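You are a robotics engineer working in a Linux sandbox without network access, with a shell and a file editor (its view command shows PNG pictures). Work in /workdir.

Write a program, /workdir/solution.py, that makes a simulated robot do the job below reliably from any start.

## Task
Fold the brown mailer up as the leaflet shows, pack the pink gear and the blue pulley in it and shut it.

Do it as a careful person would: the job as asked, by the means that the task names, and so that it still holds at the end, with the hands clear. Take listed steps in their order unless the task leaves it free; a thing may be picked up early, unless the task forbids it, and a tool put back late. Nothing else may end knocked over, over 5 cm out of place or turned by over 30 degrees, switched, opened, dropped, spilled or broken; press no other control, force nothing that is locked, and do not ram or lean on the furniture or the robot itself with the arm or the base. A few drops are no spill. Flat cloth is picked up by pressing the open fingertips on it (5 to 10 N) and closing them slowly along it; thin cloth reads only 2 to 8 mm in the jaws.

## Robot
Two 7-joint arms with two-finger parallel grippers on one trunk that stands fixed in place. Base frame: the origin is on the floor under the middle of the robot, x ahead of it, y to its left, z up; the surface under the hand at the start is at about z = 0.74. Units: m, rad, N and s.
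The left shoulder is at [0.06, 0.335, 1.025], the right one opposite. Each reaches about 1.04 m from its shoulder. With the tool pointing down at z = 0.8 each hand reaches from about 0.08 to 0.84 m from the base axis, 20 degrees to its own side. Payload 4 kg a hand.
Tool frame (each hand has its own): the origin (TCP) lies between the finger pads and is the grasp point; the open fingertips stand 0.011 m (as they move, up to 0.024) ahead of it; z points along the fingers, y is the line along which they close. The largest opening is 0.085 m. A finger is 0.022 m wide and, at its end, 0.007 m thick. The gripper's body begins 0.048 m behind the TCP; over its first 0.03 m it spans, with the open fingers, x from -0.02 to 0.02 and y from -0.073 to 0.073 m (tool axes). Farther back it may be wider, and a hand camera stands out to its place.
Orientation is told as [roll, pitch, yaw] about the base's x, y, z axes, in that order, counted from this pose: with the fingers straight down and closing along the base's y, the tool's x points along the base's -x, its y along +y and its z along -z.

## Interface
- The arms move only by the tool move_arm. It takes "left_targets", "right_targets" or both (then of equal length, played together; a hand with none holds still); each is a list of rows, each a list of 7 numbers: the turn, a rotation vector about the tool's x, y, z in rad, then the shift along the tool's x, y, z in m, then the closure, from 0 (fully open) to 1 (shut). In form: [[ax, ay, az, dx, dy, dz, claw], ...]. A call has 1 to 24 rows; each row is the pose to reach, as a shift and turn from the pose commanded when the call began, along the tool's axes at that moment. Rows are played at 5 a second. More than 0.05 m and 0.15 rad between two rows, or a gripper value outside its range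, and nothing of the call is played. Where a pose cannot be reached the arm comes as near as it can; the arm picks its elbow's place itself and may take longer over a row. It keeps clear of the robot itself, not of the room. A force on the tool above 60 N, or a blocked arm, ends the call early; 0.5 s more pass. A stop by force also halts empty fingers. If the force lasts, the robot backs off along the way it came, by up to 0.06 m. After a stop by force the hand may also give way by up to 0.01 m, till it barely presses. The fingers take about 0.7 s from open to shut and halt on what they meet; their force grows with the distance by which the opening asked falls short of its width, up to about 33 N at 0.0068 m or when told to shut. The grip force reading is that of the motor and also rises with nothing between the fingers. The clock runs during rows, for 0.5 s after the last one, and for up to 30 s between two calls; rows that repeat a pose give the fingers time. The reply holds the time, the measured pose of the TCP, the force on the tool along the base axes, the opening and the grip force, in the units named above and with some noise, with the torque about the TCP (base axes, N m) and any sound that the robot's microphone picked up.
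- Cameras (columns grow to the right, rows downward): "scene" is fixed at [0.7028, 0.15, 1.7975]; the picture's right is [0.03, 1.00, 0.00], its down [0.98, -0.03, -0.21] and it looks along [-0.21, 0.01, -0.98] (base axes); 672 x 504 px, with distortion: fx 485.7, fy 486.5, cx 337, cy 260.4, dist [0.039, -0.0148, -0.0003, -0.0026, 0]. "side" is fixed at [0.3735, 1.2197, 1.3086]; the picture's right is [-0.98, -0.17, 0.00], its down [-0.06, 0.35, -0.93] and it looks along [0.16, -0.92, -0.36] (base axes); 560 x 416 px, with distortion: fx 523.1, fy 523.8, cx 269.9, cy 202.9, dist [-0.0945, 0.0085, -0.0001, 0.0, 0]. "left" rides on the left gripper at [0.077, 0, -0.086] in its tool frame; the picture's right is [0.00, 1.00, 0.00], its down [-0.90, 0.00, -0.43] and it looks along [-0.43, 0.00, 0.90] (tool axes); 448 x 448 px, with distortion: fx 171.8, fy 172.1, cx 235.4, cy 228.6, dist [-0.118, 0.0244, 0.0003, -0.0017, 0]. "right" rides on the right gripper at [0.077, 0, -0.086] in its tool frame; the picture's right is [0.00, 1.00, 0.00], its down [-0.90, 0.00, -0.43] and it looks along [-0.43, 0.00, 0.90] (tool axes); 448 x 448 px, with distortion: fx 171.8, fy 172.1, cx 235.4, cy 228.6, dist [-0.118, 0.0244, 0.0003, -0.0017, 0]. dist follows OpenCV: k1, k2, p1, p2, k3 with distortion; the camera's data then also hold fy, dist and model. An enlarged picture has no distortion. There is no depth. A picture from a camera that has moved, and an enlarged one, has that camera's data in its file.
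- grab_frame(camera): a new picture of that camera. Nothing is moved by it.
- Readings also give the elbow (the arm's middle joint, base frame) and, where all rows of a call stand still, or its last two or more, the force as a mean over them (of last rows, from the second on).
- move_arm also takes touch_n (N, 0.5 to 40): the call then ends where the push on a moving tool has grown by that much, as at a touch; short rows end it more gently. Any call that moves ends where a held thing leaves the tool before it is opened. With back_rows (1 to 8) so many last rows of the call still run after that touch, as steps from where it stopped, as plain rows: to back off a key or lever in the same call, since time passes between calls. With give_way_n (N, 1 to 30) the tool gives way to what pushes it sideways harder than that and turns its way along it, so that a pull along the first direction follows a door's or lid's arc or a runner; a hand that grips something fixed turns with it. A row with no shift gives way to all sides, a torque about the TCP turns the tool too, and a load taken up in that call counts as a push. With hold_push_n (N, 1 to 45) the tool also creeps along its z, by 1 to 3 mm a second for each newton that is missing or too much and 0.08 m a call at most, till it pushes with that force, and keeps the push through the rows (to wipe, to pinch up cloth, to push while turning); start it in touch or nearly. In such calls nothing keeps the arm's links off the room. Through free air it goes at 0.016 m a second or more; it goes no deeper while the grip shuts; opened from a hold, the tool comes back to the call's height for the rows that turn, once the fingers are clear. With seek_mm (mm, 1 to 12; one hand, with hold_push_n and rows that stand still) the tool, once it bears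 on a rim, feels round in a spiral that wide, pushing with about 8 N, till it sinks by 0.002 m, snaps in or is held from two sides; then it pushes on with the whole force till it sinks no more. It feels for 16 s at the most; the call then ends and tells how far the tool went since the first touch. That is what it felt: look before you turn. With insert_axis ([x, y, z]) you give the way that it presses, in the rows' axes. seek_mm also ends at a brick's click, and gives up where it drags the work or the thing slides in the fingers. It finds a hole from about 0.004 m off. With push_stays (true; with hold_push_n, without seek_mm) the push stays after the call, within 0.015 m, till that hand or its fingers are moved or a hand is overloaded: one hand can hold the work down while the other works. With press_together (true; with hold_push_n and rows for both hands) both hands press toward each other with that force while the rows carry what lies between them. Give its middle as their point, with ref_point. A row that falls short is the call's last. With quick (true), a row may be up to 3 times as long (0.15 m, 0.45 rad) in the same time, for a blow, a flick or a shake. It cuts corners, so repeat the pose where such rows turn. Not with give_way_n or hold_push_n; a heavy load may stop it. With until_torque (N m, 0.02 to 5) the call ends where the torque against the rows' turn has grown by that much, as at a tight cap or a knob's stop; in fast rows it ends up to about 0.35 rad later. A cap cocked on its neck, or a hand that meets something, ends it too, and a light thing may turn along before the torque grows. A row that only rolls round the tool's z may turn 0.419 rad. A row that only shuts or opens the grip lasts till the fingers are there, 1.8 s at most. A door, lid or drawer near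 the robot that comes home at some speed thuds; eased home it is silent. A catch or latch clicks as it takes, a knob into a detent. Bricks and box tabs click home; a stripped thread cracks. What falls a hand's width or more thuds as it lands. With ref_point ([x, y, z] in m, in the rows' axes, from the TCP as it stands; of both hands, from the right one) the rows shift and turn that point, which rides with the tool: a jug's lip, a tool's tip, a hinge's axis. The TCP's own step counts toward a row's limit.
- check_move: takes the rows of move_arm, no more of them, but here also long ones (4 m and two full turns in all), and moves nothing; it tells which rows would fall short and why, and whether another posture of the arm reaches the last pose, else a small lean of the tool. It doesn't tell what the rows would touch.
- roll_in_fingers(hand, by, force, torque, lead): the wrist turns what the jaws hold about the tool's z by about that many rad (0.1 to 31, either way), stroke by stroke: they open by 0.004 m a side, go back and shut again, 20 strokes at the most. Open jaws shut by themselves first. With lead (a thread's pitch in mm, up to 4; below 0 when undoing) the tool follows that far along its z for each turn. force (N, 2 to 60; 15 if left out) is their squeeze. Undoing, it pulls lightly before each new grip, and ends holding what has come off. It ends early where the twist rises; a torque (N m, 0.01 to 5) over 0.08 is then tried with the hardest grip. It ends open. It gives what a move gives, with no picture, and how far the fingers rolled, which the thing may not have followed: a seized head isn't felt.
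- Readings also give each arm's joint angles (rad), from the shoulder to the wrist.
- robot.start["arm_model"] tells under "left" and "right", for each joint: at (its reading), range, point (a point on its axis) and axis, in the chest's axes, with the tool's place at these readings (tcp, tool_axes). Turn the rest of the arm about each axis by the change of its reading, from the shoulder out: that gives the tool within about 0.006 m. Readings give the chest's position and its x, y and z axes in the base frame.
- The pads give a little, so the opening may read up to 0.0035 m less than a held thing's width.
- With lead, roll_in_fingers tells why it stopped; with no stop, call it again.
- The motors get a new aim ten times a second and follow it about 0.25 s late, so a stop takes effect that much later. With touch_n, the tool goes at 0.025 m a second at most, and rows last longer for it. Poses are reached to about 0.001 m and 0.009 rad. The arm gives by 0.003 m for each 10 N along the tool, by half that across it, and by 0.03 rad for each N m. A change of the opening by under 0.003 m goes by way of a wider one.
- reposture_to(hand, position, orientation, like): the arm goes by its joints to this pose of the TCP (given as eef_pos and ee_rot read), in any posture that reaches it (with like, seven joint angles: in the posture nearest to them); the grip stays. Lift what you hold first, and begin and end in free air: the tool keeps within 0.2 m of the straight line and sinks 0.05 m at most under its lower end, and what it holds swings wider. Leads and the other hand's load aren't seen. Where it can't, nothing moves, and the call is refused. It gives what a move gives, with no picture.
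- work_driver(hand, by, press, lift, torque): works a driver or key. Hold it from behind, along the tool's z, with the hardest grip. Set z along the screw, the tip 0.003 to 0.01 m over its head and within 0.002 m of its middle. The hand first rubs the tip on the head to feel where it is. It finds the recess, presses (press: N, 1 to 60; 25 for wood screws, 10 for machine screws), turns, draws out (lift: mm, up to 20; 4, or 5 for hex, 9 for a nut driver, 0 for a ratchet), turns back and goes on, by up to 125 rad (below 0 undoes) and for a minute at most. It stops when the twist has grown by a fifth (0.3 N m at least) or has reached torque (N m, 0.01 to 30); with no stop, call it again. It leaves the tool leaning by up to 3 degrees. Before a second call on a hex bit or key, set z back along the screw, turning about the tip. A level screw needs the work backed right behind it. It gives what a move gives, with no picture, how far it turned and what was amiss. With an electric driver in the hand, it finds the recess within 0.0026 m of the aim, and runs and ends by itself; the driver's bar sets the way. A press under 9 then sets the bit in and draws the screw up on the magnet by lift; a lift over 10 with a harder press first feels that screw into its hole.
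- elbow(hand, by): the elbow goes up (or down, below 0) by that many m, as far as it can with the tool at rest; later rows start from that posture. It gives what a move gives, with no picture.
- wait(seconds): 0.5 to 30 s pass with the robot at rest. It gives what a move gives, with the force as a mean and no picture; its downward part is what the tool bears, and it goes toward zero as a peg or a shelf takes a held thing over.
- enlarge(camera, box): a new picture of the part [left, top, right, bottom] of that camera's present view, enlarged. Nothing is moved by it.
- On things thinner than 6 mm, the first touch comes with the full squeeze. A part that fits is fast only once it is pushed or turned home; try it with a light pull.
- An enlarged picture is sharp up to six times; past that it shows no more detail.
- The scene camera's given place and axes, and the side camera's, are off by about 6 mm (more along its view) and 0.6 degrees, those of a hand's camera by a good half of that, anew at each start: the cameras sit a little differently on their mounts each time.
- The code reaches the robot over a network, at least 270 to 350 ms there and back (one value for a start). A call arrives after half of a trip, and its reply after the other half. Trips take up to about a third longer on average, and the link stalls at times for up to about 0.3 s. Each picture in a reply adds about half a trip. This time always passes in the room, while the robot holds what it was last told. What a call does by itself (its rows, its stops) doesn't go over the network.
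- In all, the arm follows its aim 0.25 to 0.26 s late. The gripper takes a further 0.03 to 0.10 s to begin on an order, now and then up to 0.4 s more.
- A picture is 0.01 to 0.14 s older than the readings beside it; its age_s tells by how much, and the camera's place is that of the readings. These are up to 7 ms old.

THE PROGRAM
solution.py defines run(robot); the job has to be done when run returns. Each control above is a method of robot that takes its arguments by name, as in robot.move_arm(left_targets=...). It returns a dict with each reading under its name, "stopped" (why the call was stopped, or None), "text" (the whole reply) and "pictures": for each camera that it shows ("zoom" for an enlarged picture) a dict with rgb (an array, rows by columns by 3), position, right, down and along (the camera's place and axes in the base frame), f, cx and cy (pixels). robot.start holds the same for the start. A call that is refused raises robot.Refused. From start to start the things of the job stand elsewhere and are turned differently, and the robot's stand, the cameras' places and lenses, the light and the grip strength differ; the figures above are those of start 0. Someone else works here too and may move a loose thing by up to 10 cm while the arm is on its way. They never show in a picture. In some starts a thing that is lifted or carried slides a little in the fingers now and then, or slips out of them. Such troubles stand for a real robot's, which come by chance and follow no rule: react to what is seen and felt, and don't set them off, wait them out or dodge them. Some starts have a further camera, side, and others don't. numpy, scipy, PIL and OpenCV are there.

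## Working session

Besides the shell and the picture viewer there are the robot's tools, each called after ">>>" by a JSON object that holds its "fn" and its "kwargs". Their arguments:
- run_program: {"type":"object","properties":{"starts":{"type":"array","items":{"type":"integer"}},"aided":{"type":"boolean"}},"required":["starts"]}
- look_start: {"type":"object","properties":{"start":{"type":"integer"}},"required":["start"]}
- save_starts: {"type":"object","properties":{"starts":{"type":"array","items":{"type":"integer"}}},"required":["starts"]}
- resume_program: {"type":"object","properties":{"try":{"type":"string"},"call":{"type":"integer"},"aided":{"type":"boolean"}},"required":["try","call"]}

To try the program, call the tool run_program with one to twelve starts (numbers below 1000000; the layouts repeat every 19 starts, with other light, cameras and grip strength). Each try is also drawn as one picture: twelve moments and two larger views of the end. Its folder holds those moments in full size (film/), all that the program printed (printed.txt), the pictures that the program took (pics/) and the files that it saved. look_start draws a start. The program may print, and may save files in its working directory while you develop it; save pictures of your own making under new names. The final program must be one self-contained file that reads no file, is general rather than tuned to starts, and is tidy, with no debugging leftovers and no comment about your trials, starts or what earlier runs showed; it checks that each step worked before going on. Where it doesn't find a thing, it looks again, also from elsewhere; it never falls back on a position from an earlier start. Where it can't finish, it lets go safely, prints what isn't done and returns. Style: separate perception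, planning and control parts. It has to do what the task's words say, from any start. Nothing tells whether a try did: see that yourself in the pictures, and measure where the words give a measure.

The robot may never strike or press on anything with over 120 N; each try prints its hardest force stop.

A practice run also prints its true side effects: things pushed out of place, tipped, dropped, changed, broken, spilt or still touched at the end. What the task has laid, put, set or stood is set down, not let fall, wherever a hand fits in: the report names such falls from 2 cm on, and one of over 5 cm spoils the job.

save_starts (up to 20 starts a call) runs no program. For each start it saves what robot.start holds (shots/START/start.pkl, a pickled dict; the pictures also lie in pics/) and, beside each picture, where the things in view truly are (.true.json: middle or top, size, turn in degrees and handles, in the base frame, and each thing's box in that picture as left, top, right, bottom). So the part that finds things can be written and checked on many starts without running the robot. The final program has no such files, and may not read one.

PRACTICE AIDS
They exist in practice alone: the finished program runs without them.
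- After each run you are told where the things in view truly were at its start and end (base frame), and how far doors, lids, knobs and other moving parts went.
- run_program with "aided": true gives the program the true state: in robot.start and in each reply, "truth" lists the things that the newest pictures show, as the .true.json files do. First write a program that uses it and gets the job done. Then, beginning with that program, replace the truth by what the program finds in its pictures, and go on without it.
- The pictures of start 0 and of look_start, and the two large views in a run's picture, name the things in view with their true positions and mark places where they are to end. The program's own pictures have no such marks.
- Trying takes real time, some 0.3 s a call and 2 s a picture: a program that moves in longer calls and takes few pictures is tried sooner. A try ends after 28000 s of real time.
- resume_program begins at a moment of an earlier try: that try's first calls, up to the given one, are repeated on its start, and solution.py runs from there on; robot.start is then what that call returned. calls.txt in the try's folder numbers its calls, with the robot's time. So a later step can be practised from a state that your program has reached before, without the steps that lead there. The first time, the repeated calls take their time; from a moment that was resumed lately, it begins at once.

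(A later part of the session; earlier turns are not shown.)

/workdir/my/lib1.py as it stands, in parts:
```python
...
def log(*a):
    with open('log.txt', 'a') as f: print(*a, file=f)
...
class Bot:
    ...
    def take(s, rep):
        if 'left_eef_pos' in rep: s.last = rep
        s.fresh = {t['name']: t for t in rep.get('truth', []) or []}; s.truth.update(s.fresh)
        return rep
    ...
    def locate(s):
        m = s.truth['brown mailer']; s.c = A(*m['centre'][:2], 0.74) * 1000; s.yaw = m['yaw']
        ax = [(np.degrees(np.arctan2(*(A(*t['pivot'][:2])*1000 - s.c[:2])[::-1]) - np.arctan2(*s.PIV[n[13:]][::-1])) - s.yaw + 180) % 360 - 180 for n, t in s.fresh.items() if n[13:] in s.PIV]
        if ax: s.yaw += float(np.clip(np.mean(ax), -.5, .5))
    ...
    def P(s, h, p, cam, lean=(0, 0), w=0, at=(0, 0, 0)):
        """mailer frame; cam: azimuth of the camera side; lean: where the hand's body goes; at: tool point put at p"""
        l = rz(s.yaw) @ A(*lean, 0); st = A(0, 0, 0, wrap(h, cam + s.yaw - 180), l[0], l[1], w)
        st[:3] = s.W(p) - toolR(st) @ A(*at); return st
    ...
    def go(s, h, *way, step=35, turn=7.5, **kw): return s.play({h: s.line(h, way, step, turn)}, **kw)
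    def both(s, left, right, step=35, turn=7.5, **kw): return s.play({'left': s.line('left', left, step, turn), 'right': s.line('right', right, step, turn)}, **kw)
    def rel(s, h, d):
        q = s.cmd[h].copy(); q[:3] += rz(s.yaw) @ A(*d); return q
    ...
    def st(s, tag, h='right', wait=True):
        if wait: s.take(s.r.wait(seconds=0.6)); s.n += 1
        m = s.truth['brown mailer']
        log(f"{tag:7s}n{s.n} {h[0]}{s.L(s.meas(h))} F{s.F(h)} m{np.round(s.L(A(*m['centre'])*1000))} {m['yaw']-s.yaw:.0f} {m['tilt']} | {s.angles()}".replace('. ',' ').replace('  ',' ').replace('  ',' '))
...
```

>>> {"fn": "run_program", "kwargs": {"starts": [1], "aided": true}}

```text
start 1: the program ran to its end; ended at 25 s after 10 calls; force stops 0; side effects: mailer is still touched; picture: runs/016_start1/film.png
truly, at the start (base frame, m): brown mailer middle [0.442, -0.028, 0.741], turned -79.0 degrees; pink gear middle [0.668, 0.164, 0.748], turned -8.0 degrees; brown mailer inside top [0.446, -0.027, 0.743], turned -79.0 degrees; blue pulley middle [0.696, -0.239, 0.748], turned 82.0 degrees; brown mailer left back ear middle [0.5, 0.094, 0.741], turned to 0.0 degrees (shut 90.0, open 0.0); brown mailer left lid wing middle [0.581, 0.102, 0.741], turned to 0.0 degrees (shut 90.0, open 0.0); brown mailer left wall top middle [0.412, 0.122, 0.741], turned to -0.0 degrees (shut 90.0, open 0.0); brown mailer left inner wall middle [0.405, 0.154, 0.741], turned to -0.0 degrees (shut 90.0, open 0.0); brown mailer left outer wall middle [0.418, 0.089, 0.741], turned to -0.0 degrees (shut 90.0, open 0.0); brown mailer back wall middle [0.522, -0.011, 0.741], turned to -0.0 degrees (shut 90.0, open 0.0); brown mailer lid middle [0.601, 0.005, 0.741],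 turned to -0.0 degrees (shut 90.0, open 0.0); heat sink middle [0.48, 0.335, 0.746], turned -93.0 degrees; brown mailer right inner wall middle [0.479, -0.21, 0.741], turned to -0.0 degrees (shut 90.0, open 0.0); brown mailer right wall top middle [0.472, -0.177, 0.741], turned to -0.0 degrees (shut 90.0, open 0.0); brown mailer left front ear middle [0.342, 0.062, 0.741], turned to -0.0 degrees (shut 90.0, open 0.0); heat sink middle [0.42, 0.335, 0.746], turned -85.0 degrees
truly, at the end (base frame, m): brown mailer middle [0.454, -0.026, 0.741], turned -78.0 degrees; pink gear middle [0.668, 0.164, 0.748], turned -8.0 degrees; brown mailer inside top [0.458, -0.025, 0.743], turned -78.0 degrees; blue pulley middle [0.696, -0.239, 0.748], turned 82.0 degrees; brown mailer front wall middle [0.374, -0.042, 0.742], turned to 1.0 degrees (shut 90.0, open 0.0); brown mailer right outer wall middle [0.478, -0.142, 0.741], turned to 0.0 degrees (shut 90.0, open 0.0); brown mailer back wall middle [0.534, -0.009, 0.741], turned to 0.0 degrees (shut 90.0, open 0.0); brown mailer right front ear middle [0.396, -0.147, 0.742], turned to 0.0 degrees (shut 90.0, open 0.0); brown mailer right back ear middle [0.554, -0.115, 0.742], turned to 0.0 degrees (shut 90.0, open 0.0); brown mailer right wall top middle [0.484, -0.175, 0.742], turned to -0.0 degrees (shut 90.0, open 0.0); brown mailer left outer wall middle [0.43, 0.091, 0.742], turned to 0.0 degrees (shut 90.0, open 0.0); brown mailer left front ear middle [0.353, 0.063, 0.742], turned to 0.0 degrees (shut 90.0, open 0.0); brown mailer right inner wall middle [0.491, -0.208, 0.742], turned to -0.0 degrees (shut 90.0, open 0.0); brown mailer left back ear middle [0.511, 0.096, 0.742], turned to 0.0 degrees (shut 90.0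, open 0.0); brown mailer lid middle [0.613, 0.007, 0.742], turned to 0.0 degrees (shut 90.0, open 0.0); brown mailer left wall top middle [0.423, 0.124, 0.742], turned to 0.0 degrees (shut 90.0, open 0.0)
truly, parts that move: brown mailer left back ear turns from 90 (shut) to 0 (open) degrees: 0 at the start, 0 to 0 on the way, 0 at the end; brown mailer left lid wing turns from 90 (shut) to 0 (open) degrees: 0 at the start, 0 to 0 on the way, 0 at the end; brown mailer left wall top turns from 90 (shut) to 0 (open) degrees: -0 at the start, -0 to -0 on the way, 0 at the end; brown mailer left inner wall turns from 90 (shut) to 0 (open) degrees: -0 at the start, -0 to -0 on the way, -0 at the end; brown mailer left outer wall turns from 90 (shut) to 0 (open) degrees: -0 at the start, -0 to -0 on the way, 0 at the end; brown mailer back wall turns from 90 (shut) to 0 (open) degrees: -0 at the start, -0 to -0 on the way, 0 at the end; brown mailer lid turns from 90 (shut) to 0 (open) degrees: -0 at the start, -0 to -0 on the way, 0 at the end; brown mailer right inner wall turns from 90 (shut) to 0 (open) degrees: -0 at the start, -0 to -0 on the way, -0 at the end
```

```bash
cd /workdir; cut -c1-250 $(ls -d runs/* | tail -1)/log.txt
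```

```text
edge n7 r[ 29.4 -112.1 0.2] F[ 0.1 -1.5 0.5] m[ 0 11 1.] 0 0 | 
pried n8 r[ 29.3 -97.7 35.7] F[ 0.5 0.3 -0.3] m[ 0 12 1.] 0 0 | fw=1
let go n9 r[ 29.3 -124.2 36 ] F[-0.1 -0.6 -0.5] m[ 0 12 1.] 0 0 | fw=1
```

```bash
cd /workdir; cat runs/016_start1/calls.txt | tr '\n' ';'; cat > my/e5.py <<'E'
def run(robot):
    b = Bot(robot); b.locate()
    def t(tag,h): b.st(tag+f' t{b.last["time_s"]}',h,False)
    b.both([b.P('left', (-60, 0, 150), 0), b.P('left', (30, -5, 60), 90, (0, 15)), b.P('left', (30, -5, 18), 90, (0, 15))], [b.P('right', (120, -150, 150), 270)])
    h='left'
    b.go(h, b.rel(h, (0, 0, -25)), step=3, touch_n=2); t('touch',h)
    rep=b.go(h, b.rel(h, (0, 0, -18)), step=4); t('down18',h); log(rep['text'].split('\n')[-2:])
    b.st('wait',h)
    b.go('right', b.rel('right',(0,0,-10))); t('other',h)
    b.go(h, b.rel(h, (0, 0, 0))); t('same',h)
    b.go(h, b.rel(h, (0, 0, 18))); t('up18',h)
    b.go(h, b.P('left', (30, -5, 18), 90, (0, 15))); t('above',h)
    b.go(h, b.P('left', (30, -5, -9), 90, (0, 15)),step=2); t('to-9',h)
    b.st('wait',h)
    b.both([b.cmd['left']],[b.rel('right',(0,0,10))]); t('both',h)
    b.go('right', b.rel('right',(0,0,-10))); t('other',h)
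    b.take(robot.wait(seconds=5)); t('5s',h)
    b.go(h, b.P('left', (30, -5, 18), 90, (0, 15))); t('above',h)
E
cat my/lib1.py my/e5.py > solution.py
```

```text
1 5.5 s move_arm;2 7.6 s move_arm;3 9.6 s move_arm;4 11.5 s move_arm;5 11.8 s grab_frame;6 14.2 s move_arm;7 16.1 s move_arm;8 19.0 s move_arm;9 23.4 s move_arm;10 25.1 s move_arm;
```

>>> {"fn": "run_program", "kwargs": {"starts": [1], "aided": true}}

```text
start 1: the program ran to its end; ended at 32 s after 15 calls; force stops 0; side effects: none; picture: runs/017_start1/film.png
truly, at the start (base frame, m): brown mailer middle [0.442, -0.028, 0.741], turned -79.0 degrees; pink gear middle [0.668, 0.164, 0.748], turned -8.0 degrees; brown mailer inside top [0.446, -0.027, 0.743], turned -79.0 degrees; blue pulley middle [0.696, -0.239, 0.748], turned 82.0 degrees; brown mailer left back ear middle [0.5, 0.094, 0.741], turned to 0.0 degrees (shut 90.0, open 0.0); brown mailer left lid wing middle [0.581, 0.102, 0.741], turned to 0.0 degrees (shut 90.0, open 0.0); brown mailer left wall top middle [0.412, 0.122, 0.741], turned to -0.0 degrees (shut 90.0, open 0.0); brown mailer left inner wall middle [0.405, 0.154, 0.741], turned to -0.0 degrees (shut 90.0, open 0.0); brown mailer left outer wall middle [0.418, 0.089, 0.741], turned to -0.0 degrees (shut 90.0, open 0.0); brown mailer back wall middle [0.522, -0.011, 0.741], turned to -0.0 degrees (shut 90.0, open 0.0); brown mailer lid middle [0.601, 0.005, 0.741], turned to -0.0 degrees (shut 90.0, open 0.0); heat sink middle [0.48, 0.335, 0.746], turned -93.0 degrees; brown mailer right inner wall middle [0.479, -0.21, 0.741], turned to -0.0 degrees (shut 90.0, open 0.0); brown mailer right wall top middle [0.472, -0.177, 0.741], turned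 to -0.0 degrees (shut 90.0, open 0.0); brown mailer left front ear middle [0.342, 0.062, 0.741], turned to -0.0 degrees (shut 90.0, open 0.0); heat sink middle [0.42, 0.335, 0.746], turned -85.0 degrees
truly, at the end (base frame, m): brown mailer middle [0.443, -0.028, 0.742], turned -79.0 degrees; pink gear middle [0.668, 0.164, 0.748], turned -8.0 degrees; brown mailer inside top [0.447, -0.028, 0.743], turned -79.0 degrees; blue pulley middle [0.696, -0.239, 0.748], turned 82.0 degrees; brown mailer back wall middle [0.523, -0.012, 0.741], turned to 0.0 degrees (shut 90.0, open 0.0); brown mailer front wall middle [0.363, -0.045, 0.742], turned to 0.1 degrees (shut 90.0, open 0.0); brown mailer right outer wall middle [0.466, -0.145, 0.742], turned to 0.0 degrees (shut 90.0, open 0.0); brown mailer right back ear middle [0.543, -0.118, 0.742], turned to 0.0 degrees (shut 90.0, open 0.0); brown mailer right front ear middle [0.385, -0.15, 0.742], turned to 0.0 degrees (shut 90.0, open 0.0); brown mailer right wall top middle [0.473, -0.178, 0.742], turned to -0.0 degrees (shut 90.0, open 0.0); brown mailer left outer wall middle [0.419, 0.088, 0.742], turned to 0.0 degrees (shut 90.0, open 0.0); brown mailer right inner wall middle [0.48, -0.211, 0.742], turned to -0.0 degrees (shut 90.0, open 0.0); brown mailer left back ear middle [0.5, 0.093, 0.742], turned to 0.0 degrees (shut 90.0, open 0.0); brown mailer left front ear middle [0.342, 0.061, 0.742], turned to 0.0 degrees (shut 90.0, open 0.0); brown mailer lid middle [0.602, 0.004, 0.742], turned to -0.0 degrees (shut 90.0, open 0.0); brown mailer right lid wing middle [0.622, -0.093, 0.742], turned to 0.0 degrees (shut 90.0, open 0.0)
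truly, parts that move: brown mailer left back ear turns from 90 (shut) to 0 (open) degrees: 0 at the start, 0 to 0 on the way, 0 at the end; brown mailer left lid wing turns from 90 (shut) to 0 (open) degrees: 0 at the start, 0 to 0 on the way, 0 at the end; brown mailer left wall top turns from 90 (shut) to 0 (open) degrees: -0 at the start, -0 to -0 on the way, -0 at the end; brown mailer left inner wall turns from 90 (shut) to 0 (open) degrees: -0 at the start, -0 to -0 on the way, -0 at the end; brown mailer left outer wall turns from 90 (shut) to 0 (open) degrees: -0 at the start, -0 to -0 on the way, 0 at the end; brown mailer back wall turns from 90 (shut) to 0 (open) degrees: -0 at the start, -0 to -0 on the way, 0 at the end; brown mailer lid turns from 90 (shut) to 0 (open) degrees: -0 at the start, -0 to -0 on the way, -0 at the end; brown mailer right inner wall turns from 90 (shut) to 0 (open) degrees: -0 at the start, -0 to -0 on the way, -0 at the end
```

```bash
cd /workdir; cut -c1-250 $(ls -d runs/* | tail -1)/log.txt
```

```text
touch t9.6n3 l[30 -5.3 5.9] F[-1 -0.3 1.1] m[0 0 1.] -0 0 | 
down18 t11.5n4 l[30.1 -5.2 5.1] F[-8.4 -8 28 ] m[0 0 1.] -0 0 | 
['chest position: [-0.0007, 0.0002, 1.0249]', 'chest axes: [[1.0, 0.0, 0.0006], [0.0, 1.0, -0.0002], [-0.0006, 0.0002, 1.0]]']
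wait n5 l[30.2 -5.2 5 ] F[-9.8 -6.7 30.2] m[0 0 1.] -0 0 | 
other t14.7n6 l[30.3 -5.2 5 ] F[-8.1 -7.1 30.3] m[0 0 1.] -0 0 | 
same t15.7n7 l[30.3 -5.1 5 ] F[-9 -6.9 30.1] m[0 0 1.] -0 0 | 
up18 t16.8n8 l[30.1 -5.1 6.2] F[ 0.1 -0.2 0.1] m[0 0 2.] -0 0 | 
above t17.8n9 l[29.8 -5.1 18.7] F[ 0.2 -0.5 -0.5] m[0 0 2.] -0 0 | 
to-9 t21.5n10 l[29.8 -5 5.2] F[-6.5 -3.5 24.6] m[0 0 1.] -0 0 | 
wait n11 l[29.9 -5 5.2] F[-6.4 -4.3 24.6] m[0 1 1.] -0 0 | 
both t23.9n12 l[30 -4.9 5.2] F[-6.6 -4.3 24 ] m[0 1 1.] -0 0 | 
other t25.0n13 l[30 -4.9 5.2] F[-6.3 -4.2 24.7] m[0 1 1.] -0 0 | 
5s t30.8n13 l[30.2 -4.8 5.2] F[-6.1 -4.3 24.5] m[0 1 1.] -0 0 | 
above t31.9n14 l[31.3 -4.8 17.7] F[-1.5 -0.6 -0.9] m[0 1 2.] -0 0 | 
```

```bash
cd /workdir && ls -la . my runs && cat my/lib1.py && cat my/e4.py && cat my/e5.py
```

```text
.:
total 40
drwxr-xr-x  7 agent agent 4096 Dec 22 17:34 .
drwxr-xr-x 22 root  root  4096 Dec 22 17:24 ..
drwxr-xr-x  2 agent agent 4096 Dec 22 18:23 my
drwxr-xr-x  2 agent agent 4096 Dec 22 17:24 pics
drwxr-xr-x 18 agent agent 4096 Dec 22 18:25 runs
drwxr-xr-x 21 agent agent 4096 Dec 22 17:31 shots
-rw-r--r--  1 agent agent 8724 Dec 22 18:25 solution.py
drwxr-xr-x  3 agent agent 4096 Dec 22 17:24 start0

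my:
total 2148
drwxr-xr-x 2 agent agent    4096 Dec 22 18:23 .
drwxr-xr-x 7 agent agent    4096 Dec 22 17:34 ..
-rw-r--r-- 1 agent agent    1254 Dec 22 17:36 e1.py
-rw-r--r-- 1 agent agent    1721 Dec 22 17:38 e2.py
-rw-r--r-- 1 agent agent    1554 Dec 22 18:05 e3.py
-rw-r--r-- 1 agent agent    1114 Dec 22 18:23 e4.py
-rw-r--r-- 1 agent agent    1011 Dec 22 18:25 e5.py
-rw-r--r-- 1 agent agent     986 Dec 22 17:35 geo.py
-rw-r--r-- 1 agent agent    4562 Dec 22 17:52 lib0.py
-rw-r--r-- 1 agent agent    7713 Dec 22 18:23 lib1.py
-rw-r--r-- 1 agent agent  150435 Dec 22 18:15 m1.png
-rw-r--r-- 1 agent agent 1987031 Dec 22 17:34 m2.png
-rw-r--r-- 1 agent agent     677 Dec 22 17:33 mont.py
-rw-r--r-- 1 agent agent     485 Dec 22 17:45 show.py

runs:
total 72
drwxr-xr-x 18 agent agent 4096 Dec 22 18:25 .
drwxr-xr-x  7 agent agent 4096 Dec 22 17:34 ..
drwxr-xr-x  4 agent agent 4096 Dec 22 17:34 002_start1
drwxr-xr-x  4 agent agent 4096 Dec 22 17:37 003_start1
drwxr-xr-x  4 agent agent 4096 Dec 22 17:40 004_start1
drwxr-xr-x  4 agent agent 4096 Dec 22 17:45 005_start1
drwxr-xr-x  4 agent agent 4096 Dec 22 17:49 006_start1
drwxr-xr-x  4 agent agent 4096 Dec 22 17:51 007_start1
drwxr-xr-x  4 agent agent 4096 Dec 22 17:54 008_start1
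drwxr-xr-x  4 agent agent 4096 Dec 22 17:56 009_start1
drwxr-xr-x  4 agent agent 4096 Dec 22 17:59 010_start1
drwxr-xr-x  4 agent agent 4096 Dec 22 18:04 011_start1
drwxr-xr-x  4 agent agent 4096 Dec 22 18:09 012_start1
drwxr-xr-x  4 agent agent 4096 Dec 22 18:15 013_start1
drwxr-xr-x  4 agent agent 4096 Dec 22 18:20 014_start1
drwxr-xr-x  4 agent agent 4096 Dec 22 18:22 015_start1
drwxr-xr-x  4 agent agent 4096 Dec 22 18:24 016_start1
drwxr-xr-x  4 agent agent 4096 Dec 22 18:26 017_start1
import numpy as np, cv2, pickle
from scipy.spatial.transform import Rotation as Rot
np.set_printoptions(precision=1, suppress=True, linewidth=160)
R0 = np.diag([-1.0, 1.0, -1.0]); rad = np.radians; A = lambda *a: np.array(a, float)
def log(*a):
    with open('log.txt', 'a') as f: print(*a, file=f)
def rz(a): return Rot.from_euler('z', a, degrees=True).as_matrix()
def dirv(a): return A(np.cos(rad(a)), np.sin(rad(a)), 0)
def ahead(w): return 10.5 + np.sqrt(57.5**2 - (37 - (85.4 - w) / 2)**2) - 44
# hand state: [x,y,z of fingertip middle (mm, base), yaw (deg), lean x, lean y (deg), opening mm]
def toolR(s): return Rot.from_rotvec(rad(A(-s[5], s[4], 0))).as_matrix() @ rz(s[3]) @ R0
def tcp(s): return (s[:3] - toolR(s)[:, 2] * ahead(max(s[6], 0))) / 1000
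def wrap(h, yaw): return (yaw + 50) % 360 - 50 if h == 'left' else (yaw - 50) % -360 + 50
class Bot:
    def __init__(s, robot):
        s.r = robot; s.last = robot.start; s.truth = {}; s.cmd = {}; s.n = 0; s.c = A(0,0,740); s.yaw = 0
        s.take(robot.start)
        for h in ('left', 'right'): s.cmd[h] = s.meas(h)
        for h in s.cmd:
            if s.cmd[h][6] < 4: s.cmd[h][6] = 0
    def take(s, rep):
        if 'left_eef_pos' in rep: s.last = rep
        s.fresh = {t['name']: t for t in rep.get('truth', []) or []}; s.truth.update(s.fresh)
        return rep
    PIV = {'back wall':(0,51.5),'front wall':(0,-51.5),'left outer wall':(-88.2,0),'right outer wall':(88.2,0)}
    def locate(s):
        m = s.truth['brown mailer']; s.c = A(*m['centre'][:2], 0.74) * 1000; s.yaw = m['yaw']
        ax = [(np.degrees(np.arctan2(*(A(*t['pivot'][:2])*1000 - s.c[:2])[::-1]) - np.arctan2(*s.PIV[n[13:]][::-1])) - s.yaw + 180) % 360 - 180 for n, t in s.fresh.items() if n[13:] in s.PIV]
        if ax: s.yaw += float(np.clip(np.mean(ax), -.5, .5))
    def W(s, p): return s.c + rz(s.yaw) @ A(*p)
    def L(s, p): return rz(-s.yaw) @ (p[:3] - s.c)
    def P(s, h, p, cam, lean=(0, 0), w=0, at=(0, 0, 0)):
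        """mailer frame; cam: azimuth of the camera side; lean: where the hand's body goes; at: tool point put at p"""
        l = rz(s.yaw) @ A(*lean, 0); st = A(0, 0, 0, wrap(h, cam + s.yaw - 180), l[0], l[1], w)
        st[:3] = s.W(p) - toolR(st) @ A(*at); return st
    def meas(s, h):
        R = Rot.from_euler('xyz', s.last[h + '_ee_rot']).as_matrix() @ R0; up = -R[:, 2]
        t = np.degrees(np.arccos(np.clip(up[2], -1, 1))); l = up[:2] / max(np.linalg.norm(up[:2]), 1e-9) * t
        Y = Rot.from_rotvec(rad(A(-l[1], l[0], 0))).as_matrix().T @ R @ R0; yaw = np.degrees(np.arctan2(Y[1, 0], Y[0, 0]))
        yaw = wrap(h, yaw) if h not in s.cmd else s.cmd[h][3] + (yaw - s.cmd[h][3] + 180) % 360 - 180
        w = s.cmd[h][6] if h in s.cmd else min(85, s.last[h + '_opening'] * 1000)
        return A(*(A(*s.last[h + '_eef_pos']) * 1000 + R[:, 2] * ahead(max(w, 0))), yaw, *l, w)
    def F(s, h): return rz(-s.yaw) @ A(*s.last.get(h + '_mean force', s.last[h + '_force']))
    def play(s, paths, **kw):
        n = max(len(v) for v in paths.values()); paths = {h: v + [v[-1]] * (n - len(v)) for h, v in paths.items()}
        for i in range(0, n, 24):
            args = {}
            for h, v in paths.items():
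                p0, Q0 = tcp(s.cmd[h]), toolR(s.cmd[h])
                args[h + '_targets'] = [[*map(float, Rot.from_matrix(Q0.T @ toolR(q)).as_rotvec()), *map(float, Q0.T @ (tcp(q) - p0)), float(np.clip(1 - q[6] / 85, 0, 1))] for q in v[i:i + 24]]
            rep = s.take(s.r.move_arm(**args, **kw)); s.n += 1
            for h, v in paths.items(): s.cmd[h] = v[i:i + 24][-1].copy()
            extra = [l for l in rep['text'].split('\n') if not l.startswith(('time_s', 'left_', 'right_', 'chest', 'left joints', 'right joints', 'stopped', 'stops so'))]
            if extra: log('  note:', ' / '.join(extra)[:200])
            far = [h for h in paths if np.linalg.norm((s.meas(h) - s.cmd[h])[:3]) > 28]
            if far and not rep['stopped'] and 'hold_push_n' not in kw: log('  FAR', far, [s.meas(h) - s.cmd[h] for h in far])
            if rep['stopped'] or 'hold_push_n' in kw or 'give_way_n' in kw or far:
                for h in paths:
                    m = s.meas(h); s.cmd[h][:3] = m[:3]
                    if abs(m - s.cmd[h])[3:6].max() > 2.5: s.cmd[h][3:6] = m[3:6]
            if rep['stopped']:
                if 'touch_n' not in kw or 'as was asked;' not in rep['stopped']: log('  stopped:', rep['stopped'][8:].split(';')[0])
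                break
        return rep
    def line(s, h, way, step, turn):
        out = []; a = s.cmd[h]
        for q in way:
            d = q - a; ang = abs(d[3]) + np.hypot(d[4], d[5])
            n = int(max(1, np.ceil(np.linalg.norm(d[:3]) / step), np.ceil(ang / turn), np.ceil(abs(d[6]) / 25)))
            out += [a + d * k / n for k in range(1, n + 1)]; a = q
        return out
    def go(s, h, *way, step=35, turn=7.5, **kw): return s.play({h: s.line(h, way, step, turn)}, **kw)
    def both(s, left, right, step=35, turn=7.5, **kw): return s.play({'left': s.line('left', left, step, turn), 'right': s.line('right', right, step, turn)}, **kw)
    def rel(s, h, d):
        q = s.cmd[h].copy(); q[:3] += rz(s.yaw) @ A(*d); return q
    def axis(s, h, d): return [float(v) for v in toolR(s.cmd[h]).T @ rz(s.yaw) @ A(*d)]
    def hold(s, h, n=30):
        s.go(h, s.rel(h, (0, 0, -25)), step=3, touch_n=2)
        s.go(h, s.rel(h, (0, 0, -n / 1.9 - 1.5)), step=4)
    def angles(s):
        return ' '.join(f"{''.join(w[0] for w in n.split()[2:])}={t['now']:.0f}" for n, t in sorted(s.fresh.items()) if 'now' in t and n.startswith('brown') and abs(t['now']) > 0.9)
    def st(s, tag, h='right', wait=True):
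        if wait: s.take(s.r.wait(seconds=0.6)); s.n += 1
        m = s.truth['brown mailer']
        log(f"{tag:7s}n{s.n} {h[0]}{s.L(s.meas(h))} F{s.F(h)} m{np.round(s.L(A(*m['centre'])*1000))} {m['yaw']-s.yaw:.0f} {m['tilt']} | {s.angles()}".replace('. ',' ').replace('  ',' ').replace('  ',' '))
    def zoom(s, cam, P, half, name):
        if not hasattr(s, 'cams'): s.cams = {}
        if cam not in s.cams or cam in ('left', 'right'): s.cams[cam] = s.take(s.r.grab_frame(camera=cam))['pictures'][cam]; s.n += 1
        c = s.cams[cam]; d = s.W(P) / 1000 - c['position']; z = d @ c['along']
        u, v = c['cx'] + c['f'] * (d @ c['right']) / z, c['cy'] + c['f'] * (d @ c['down']) / z
        r = c['f'] * half / 1000 / z; H, W = c['rgb'].shape[:2]
        rep = s.take(s.r.enlarge(camera=cam, box=[int(max(0, u - r)), int(max(0, v - r * .75)), int(min(W, u + r)), int(min(H, v + r * .75))])); s.n += 1
        cv2.imwrite(name + '.png', rep['pictures']['zoom']['rgb'][:, :, ::-1])
        return rep['pictures']['zoom']
def pry(b, h, edge, out, cam, half, r=61, over=12, top=36):
    """friction-lift the edge at point edge (x,y); out: azimuth pointing away from the card"""
    u = dirv(out); e = A(*edge, 0)
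    b.go(h, b.P(h, e + u * (half + 5) + A(0,0,60), cam), b.P(h, e + u * (half + 5) + A(0,0,12), cam))
    b.go(h, b.rel(h, (0, 0, -20)), step=3, touch_n=2)
    b.go(h, b.rel(h, -u * 5 - A(0,0,1)), b.rel(h, -u * (5 + over)), step=2); b.st('edge', h, False)
    way = [b.rel(h, -u * (0.08 * a + r * (1 - np.cos(rad(a)))) + A(0, 0, r * np.sin(rad(a)))) for a in np.linspace(0, top, 19)[1:]]
    b.play({h: way}); b.st('pried', h, False)
    b.go(h, b.rel(h, u * (over + 15)), step=8); b.st('let go', h, False)
def arc(b, h, piv, out, cam, at, tilt, pts):
    """poses with the tool point at polar places (r, angle) round the crease through piv"""
    u = dirv(out)
    return [b.P(h, A(*piv, 1.5) + u * (r * np.cos(rad(a)) + 1.5*np.sin(rad(a))) + A(0, 0, r * np.sin(rad(a))-1.5*np.cos(rad(a))), cam, u[:2] * tilt, at=at) for r, a in pts]
def run(robot):
    b = Bot(robot); b.locate()
    b.both([b.P('left', (-60, 0, 150), 0), b.P('left', (30, -5, 60), 90, (0, 15)), b.P('left', (30, -5, 18), 90, (0, 15))], [b.P('right', (120, -150, 150), 270)])
    b.hold('left', 32); b.take(robot.grab_frame(camera='scene')); b.locate()
    pry(b, 'right', (30, -112.5), 270, 270, 11)
    b.locate()
    if b.truth['brown mailer front wall']['now'] < 8: return
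    at = (-11, 0, 0)
    b.go('right', b.P('right', (40, -125, 11), 270, (0, -25), at=at), step=10)
    b.go('right', *arc(b, 'right', (40, -51.5), 270, 270, at, 25, [(62, 10.5), (57, 12), (56, 20), (55, 30), (53, 45)]), step=5); b.st('45')
    for amax in (60, 75, 90, 105, 115):
        b.go('right', *arc(b, 'right', (40, -51.5), 270, 270, at, 25, [(50, a) for a in np.linspace(max(45,amax-30), amax, 3)]), step=6); b.st(f'to{amax}')
        b.go('right', *arc(b, 'right', (40, -51.5), 270, 270, at, 25, [(50, amax-15),(50, amax-30)]), step=8); b.st(f' back')
    b.take(robot.wait(seconds=10)); b.st('10s')
    b.take(robot.wait(seconds=30)); b.st('40s')
    b.zoom('side', (0, -50, 30), 150, 'g2')
def run(robot):
    b = Bot(robot); b.locate()
    def t(tag,h): b.st(tag+f' t{b.last["time_s"]}',h,False)
    b.both([b.P('left', (-60, 0, 150), 0), b.P('left', (30, -5, 60), 90, (0, 15)), b.P('left', (30, -5, 18), 90, (0, 15))], [b.P('right', (120, -150, 150), 270)])
    h='left'
    b.go(h, b.rel(h, (0, 0, -25)), step=3, touch_n=2); t('touch',h)
    rep=b.go(h, b.rel(h, (0, 0, -18)), step=4); t('down18',h); log(rep['text'].split('\n')[-2:])
    b.st('wait',h)
    b.go('right', b.rel('right',(0,0,-10))); t('other',h)
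    b.go(h, b.rel(h, (0, 0, 0))); t('same',h)
    b.go(h, b.rel(h, (0, 0, 18))); t('up18',h)
    b.go(h, b.P('left', (30, -5, 18), 90, (0, 15))); t('above',h)
    b.go(h, b.P('left', (30, -5, -9), 90, (0, 15)),step=2); t('to-9',h)
    b.st('wait',h)
    b.both([b.cmd['left']],[b.rel('right',(0,0,10))]); t('both',h)
    b.go('right', b.rel('right',(0,0,-10))); t('other',h)
    b.take(robot.wait(seconds=5)); t('5s',h)
    b.go(h, b.P('left', (30, -5, 18), 90, (0, 15))); t('above',h)
```

View /workdir/start0/pics/000_scene.png

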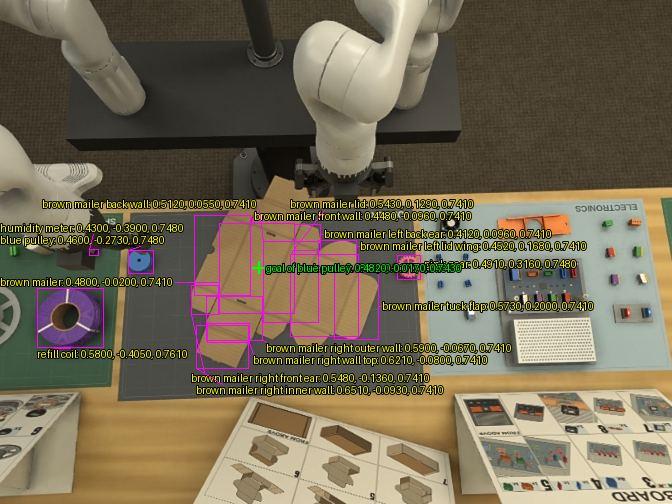

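```bash
cd /workdir && ls runs/002_start1 runs/002_start1/pics runs/003_start1 | head -60; cat runs/016_start1/log.txt; cat runs/016_start1/calls.txt | cut -c1-200; echo; cat runs/017_start1/log.txt; cat runs/015_start1/log.txt; cat shots/1/*scene*.true.json | head -c 3000; ls shots/1
```

```text
runs/002_start1:
blank.png
blank_l.png
blank_r.png
blank_t.png
calls.txt
film
film.png
leaf_a.png
leaf_all.png
leaf_b.png
leaf_c.png
leaf_d.png
pics
printed.txt
solution.py

runs/002_start1/pics:
000_left.json
000_left.png
000_right.json
000_right.png
000_scene.json
000_scene.png
000_side.json
000_side.png
001_zoom.json
001_zoom.png
002_zoom.json
002_zoom.png
003_zoom.json
003_zoom.png
004_zoom.json
004_zoom.png
005_zoom.json
005_zoom.png
006_zoom.json
006_zoom.png
007_zoom.json
007_zoom.png
008_zoom.json
008_zoom.png
009_zoom.json
009_zoom.png

runs/003_start1:
calls.txt
film
film.png
g1.png
g2.png
g3.png
g4.png
log.txt
pics
printed.txt
solution.py
edge n7 r[ 29.4 -112.1 0.2] F[ 0.1 -1.5 0.5] m[ 0 11 1.] 0 0 | 
pried n8 r[ 29.3 -97.7 35.7] F[ 0.5 0.3 -0.3] m[ 0 12 1.] 0 0 | fw=1
let go n9 r[ 29.3 -124.2 36 ] F[-0.1 -0.6 -0.5] m[ 0 12 1.] 0 0 | fw=1
1 5.5 s move_arm
2 7.6 s move_arm
3 9.6 s move_arm
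4 11.5 s move_arm
5 11.8 s grab_frame
6 14.2 s move_arm
7 16.1 s move_arm
8 19.0 s move_arm
9 23.4 s move_arm
10 25.1 s move_arm

touch t9.6n3 l[30 -5.3 5.9] F[-1 -0.3 1.1] m[0 0 1.] -0 0 | 
down18 t11.5n4 l[30.1 -5.2 5.1] F[-8.4 -8 28 ] m[0 0 1.] -0 0 | 
['chest position: [-0.0007, 0.0002, 1.0249]', 'chest axes: [[1.0, 0.0, 0.0006], [0.0, 1.0, -0.0002], [-0.0006, 0.0002, 1.0]]']
wait n5 l[30.2 -5.2 5 ] F[-9.8 -6.7 30.2] m[0 0 1.] -0 0 | 
other t14.7n6 l[30.3 -5.2 5 ] F[-8.1 -7.1 30.3] m[0 0 1.] -0 0 | 
same t15.7n7 l[30.3 -5.1 5 ] F[-9 -6.9 30.1] m[0 0 1.] -0 0 | 
up18 t16.8n8 l[30.1 -5.1 6.2] F[ 0.1 -0.2 0.1] m[0 0 2.] -0 0 | 
above t17.8n9 l[29.8 -5.1 18.7] F[ 0.2 -0.5 -0.5] m[0 0 2.] -0 0 | 
to-9 t21.5n10 l[29.8 -5 5.2] F[-6.5 -3.5 24.6] m[0 0 1.] -0 0 | 
wait n11 l[29.9 -5 5.2] F[-6.4 -4.3 24.6] m[0 1 1.] -0 0 | 
both t23.9n12 l[30 -4.9 5.2] F[-6.6 -4.3 24 ] m[0 1 1.] -0 0 | 
other t25.0n13 l[30 -4.9 5.2] F[-6.3 -4.2 24.7] m[0 1 1.] -0 0 | 
5s t30.8n13 l[30.2 -4.8 5.2] F[-6.1 -4.3 24.5] m[0 1 1.] -0 0 | 
above t31.9n14 l[31.3 -4.8 17.7] F[-1.5 -0.6 -0.9] m[0 1 2.] -0 0 | 
touch t9.6n3 l[30.1 -4.9 5.9] F[-1.1 -0.2 1.3] m[0 0 1.] -0 0 | 
down3 t11.1n4 l[30.1 -4.9 5.8] F[-1.1 -0.8 3 ] m[0 0 1.] -0 0 | 
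down3 t12.5n5 l[30.1 -5 5.6] F[-0.8 -2.5 8 ] m[0 0 1.] -0 0 | 
down3 t14.0n6 l[30.1 -4.9 5.5] F[-2.4 -2.3 13.8] m[0 0 1.] -0 0 | 
hold t15.8n7 l[30.5 -5 5.2] F[-8.3 -5.9 30.8] m[0 0 1.] -0 0 | 
touch t21.1n9 r[ 30.2 -130.1 0.3] F[-0.1 -0.9 -0.5] m[0 0 1.] -0 0 | 
slide t22.5n10 r[ 29.3 -126.2 0.4] F[-0.1 -0.8 2.6] m[0 0 1.] -0 0 | 
in2 t23.9n11 r[ 29.1 -123.5 0.2] F[ 0.2 -2.8 5.9] m[0 0 1.] -0 0 | 
in2 t25.4n12 r[ 29.1 -123.1 0.3] F[-0.3 -5.1 5.7] m[0 0 1.] -0 0 | 
in2 t26.9n13 r[ 29.1 -122.9 0.4] F[-0.3 -8.7 7.2] m[0 1 1.] -0 0 | 
in2 t28.3n14 r[ 29.1 -122.9 0.4] F[-0.2 -9 7 ] m[0 1 1.] -0 0 | 
L  n15 l[31 -4.1 5.3] F[-8.4 -5.5 33.9] m[0 1 1.] -0 0 | 
lift t31.4n16 r[ 30.5 -120.8 4.5] F[-0.6 -4.6 -0.2] m[1 2 1.] 1 0 | fw=4
lift t33.1n17 r[ 30.6 -120 11 ] F[-0.2 -8.3 -1.8] m[1 2 1.] 1 0 | fw=10
lift t34.7n18 r[ 31 -117.4 17.5] F[ 0.8 -9.4 -1.4] m[2 4 1.] 1 0 | fw=16
lift t36.3n19 r[ 31.2 -114.4 25.7] F[ 0.6 -9.7 0.3] m[2 4 1.] 1 0 | fw=24
L  n20 l[32.9 -1 5 ] F[-5.6 -1.8 34.1] m[2 4 1.] 1 0 | fw=25
let go n21 r[ 29.5 -123.5 28 ] F[-0.1 -0.4 -0.4] m[2 4 1.] 1 0 | fw=8
pics
start.pklcat: 'shots/1/*scene*.true.json': No such file or directory
```

View /workdir/runs/002_start1/leaf_all.png

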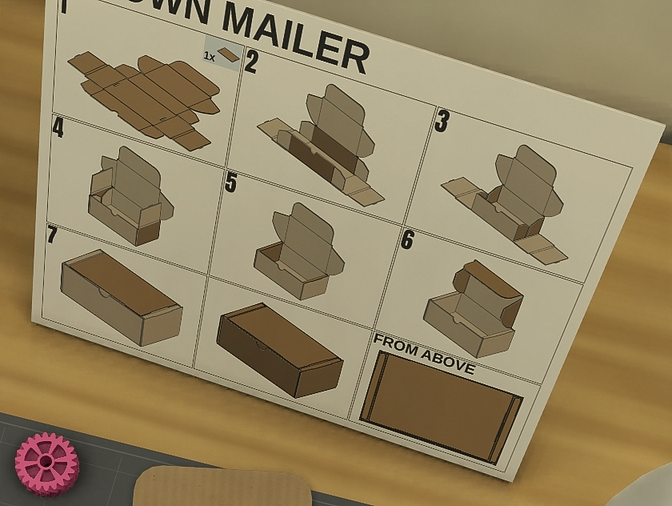

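View /workdir/runs/002_start1/blank.png

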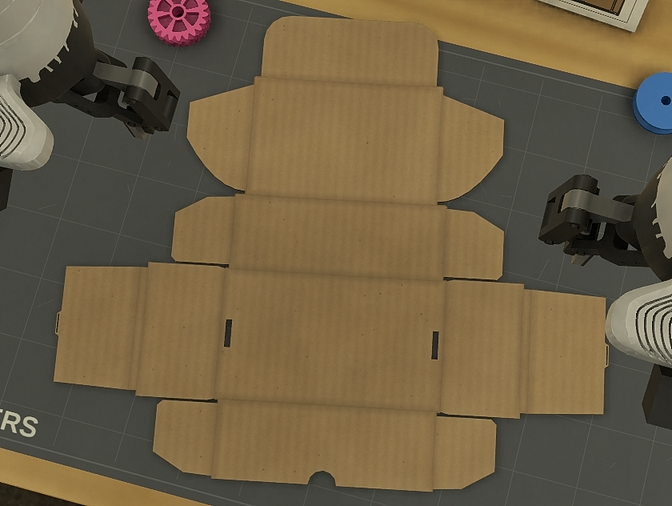

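```bash
cd /workdir && ls shots/1/pics; python3 -c "
import json,glob
f=glob.glob('shots/1/pics/*scene.true.json')[0]
d=json.load(open(f))
for t in (d if isinstance(d,list) else d['things']): print(t)
"; cat runs/016_start1/printed.txt | head -40
```

```text
000_left.json
000_left.png
000_left.true.json
000_right.json
000_right.png
000_right.true.json
000_scene.json
000_scene.png
000_scene.true.json
000_side.json
000_side.png
000_side.true.json
{'name': 'brown mailer', 'centre': [0.442, -0.028, 0.741], 'size': [0.176, 0.103, 0.003], 'yaw': -79.0, 'tilt': 0, 'foot_top_z': [0.74, 0.743], 'box': [272, 281, 364, 338]}
{'name': 'pink gear', 'centre': [0.668, 0.164, 0.748], 'size': [0.049, 0.048, 0.017], 'yaw': -8.0, 'tilt': 0, 'foot_top_z': [0.74, 0.757], 'box': [246, 168, 271, 194]}
{'name': 'brown mailer inside', 'top': [0.446, -0.027, 0.743], 'size': [0.132, 0.076], 'yaw': -79.0}
{'name': 'blue pulley', 'centre': [0.696, -0.239, 0.748], 'size': [0.046, 0.046, 0.017], 'yaw': 82.0, 'tilt': 0, 'foot_top_z': [0.74, 0.757], 'box': [437, 204, 462, 228]}
{'name': 'brown mailer left back ear', 'centre': [0.5, 0.094, 0.741], 'handles': [[0.492, 0.11, 0.741]], 'moves': 'turns', 'axis': [0.98, 0.2, 0.0], 'pivot': [0.506, 0.072, 0.741], 'now': 0.0, 'shut_open': [90.0, 0.0], 'box': [255, 253, 281, 279]}
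{'name': 'brown mailer left lid wing', 'centre': [0.581, 0.102, 0.741], 'handles': [[0.587, 0.125, 0.741]], 'moves': 'turns', 'axis': [0.98, 0.2, 0.0], 'pivot': [0.584, 0.08, 0.741], 'now': 0.0, 'shut_open': [90.0, 0.0], 'box': [262, 209, 288, 251]}
{'name': 'brown mailer left wall top', 'centre': [0.412, 0.122, 0.741], 'moves': 'turns', 'axis': [0.98, 0.2, 0.0], 'pivot': [0.412, 0.119, 0.741], 'now': -0.0, 'shut_open': [90.0, 0.0], 'box': [238, 280, 246, 329]}
{'name': 'brown mailer left inner wall', 'centre': [0.405, 0.154, 0.741], 'handles': [[0.401, 0.176, 0.741]], 'moves': 'turns', 'axis': [0.98, 0.2, 0.0], 'pivot': [0.411, 0.125, 0.741], 'now': -0.0, 'shut_open': [90.0, 0.0], 'box': [208, 280, 243, 329]}
{'name': 'brown mailer left outer wall', 'centre': [0.418, 0.089, 0.741], 'moves': 'turns', 'axis': [0.98, 0.2, 0.0], 'pivot': [0.424, 0.059, 0.741], 'now': -0.0, 'shut_open': [90.0, 0.0], 'box': [241, 278, 276, 333]}
{'name': 'brown mailer back wall', 'centre': [0.522, -0.011, 0.741], 'moves': 'turns', 'axis': [0.2, -0.98, 0.0], 'pivot': [0.492, -0.017, 0.741], 'now': -0.0, 'shut_open': [90.0, 0.0], 'box': [278, 251, 364, 286]}
{'name': 'brown mailer lid', 'centre': [0.601, 0.005, 0.741], 'moves': 'turns', 'axis': [0.2, -0.98, 0.0], 'pivot': [0.552, -0.005, 0.741], 'now': -0.0, 'shut_open': [90.0, 0.0], 'box': [285, 205, 363, 256]}
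{'name': 'heat sink', 'centre': [0.48, 0.335, 0.746], 'size': [0.009, 0.014, 0.012], 'yaw': -93.0, 'tilt': 0, 'foot_top_z': [0.74, 0.752], 'box': [147, 241, 156, 250]}
{'name': 'brown mailer right inner wall', 'centre': [0.479, -0.21, 0.741], 'handles': [[0.483, -0.232, 0.741]], 'moves': 'turns', 'axis': [-0.98, -0.2, 0.0], 'pivot': [0.473, -0.181, 0.741], 'now': -0.0, 'shut_open': [90.0, 0.0], 'box': [396, 290, 428, 339]}
{'name': 'brown mailer right wall top', 'centre': [0.472, -0.177, 0.741], 'moves': 'turns', 'axis': [-0.98, -0.2, 0.0], 'pivot': [0.471, -0.174, 0.741], 'now': -0.0, 'shut_open': [90.0, 0.0], 'box': [393, 289, 397, 338]}
{'name': 'brown mailer left front ear', 'centre': [0.342, 0.062, 0.741], 'handles': [[0.342, 0.079, 0.741]], 'moves': 'turns', 'axis': [0.98, 0.2, 0.0], 'pivot': [0.344, 0.039, 0.741], 'now': -0.0, 'shut_open': [90.0, 0.0], 'box': [247, 333, 274, 363]}
{'name': 'heat sink', 'centre': [0.42, 0.335, 0.746], 'size': [0.009, 0.014, 0.012], 'yaw': -85.0, 'tilt': 0, 'foot_top_z': [0.74, 0.752], 'box': [137, 269, 145, 278]}
```

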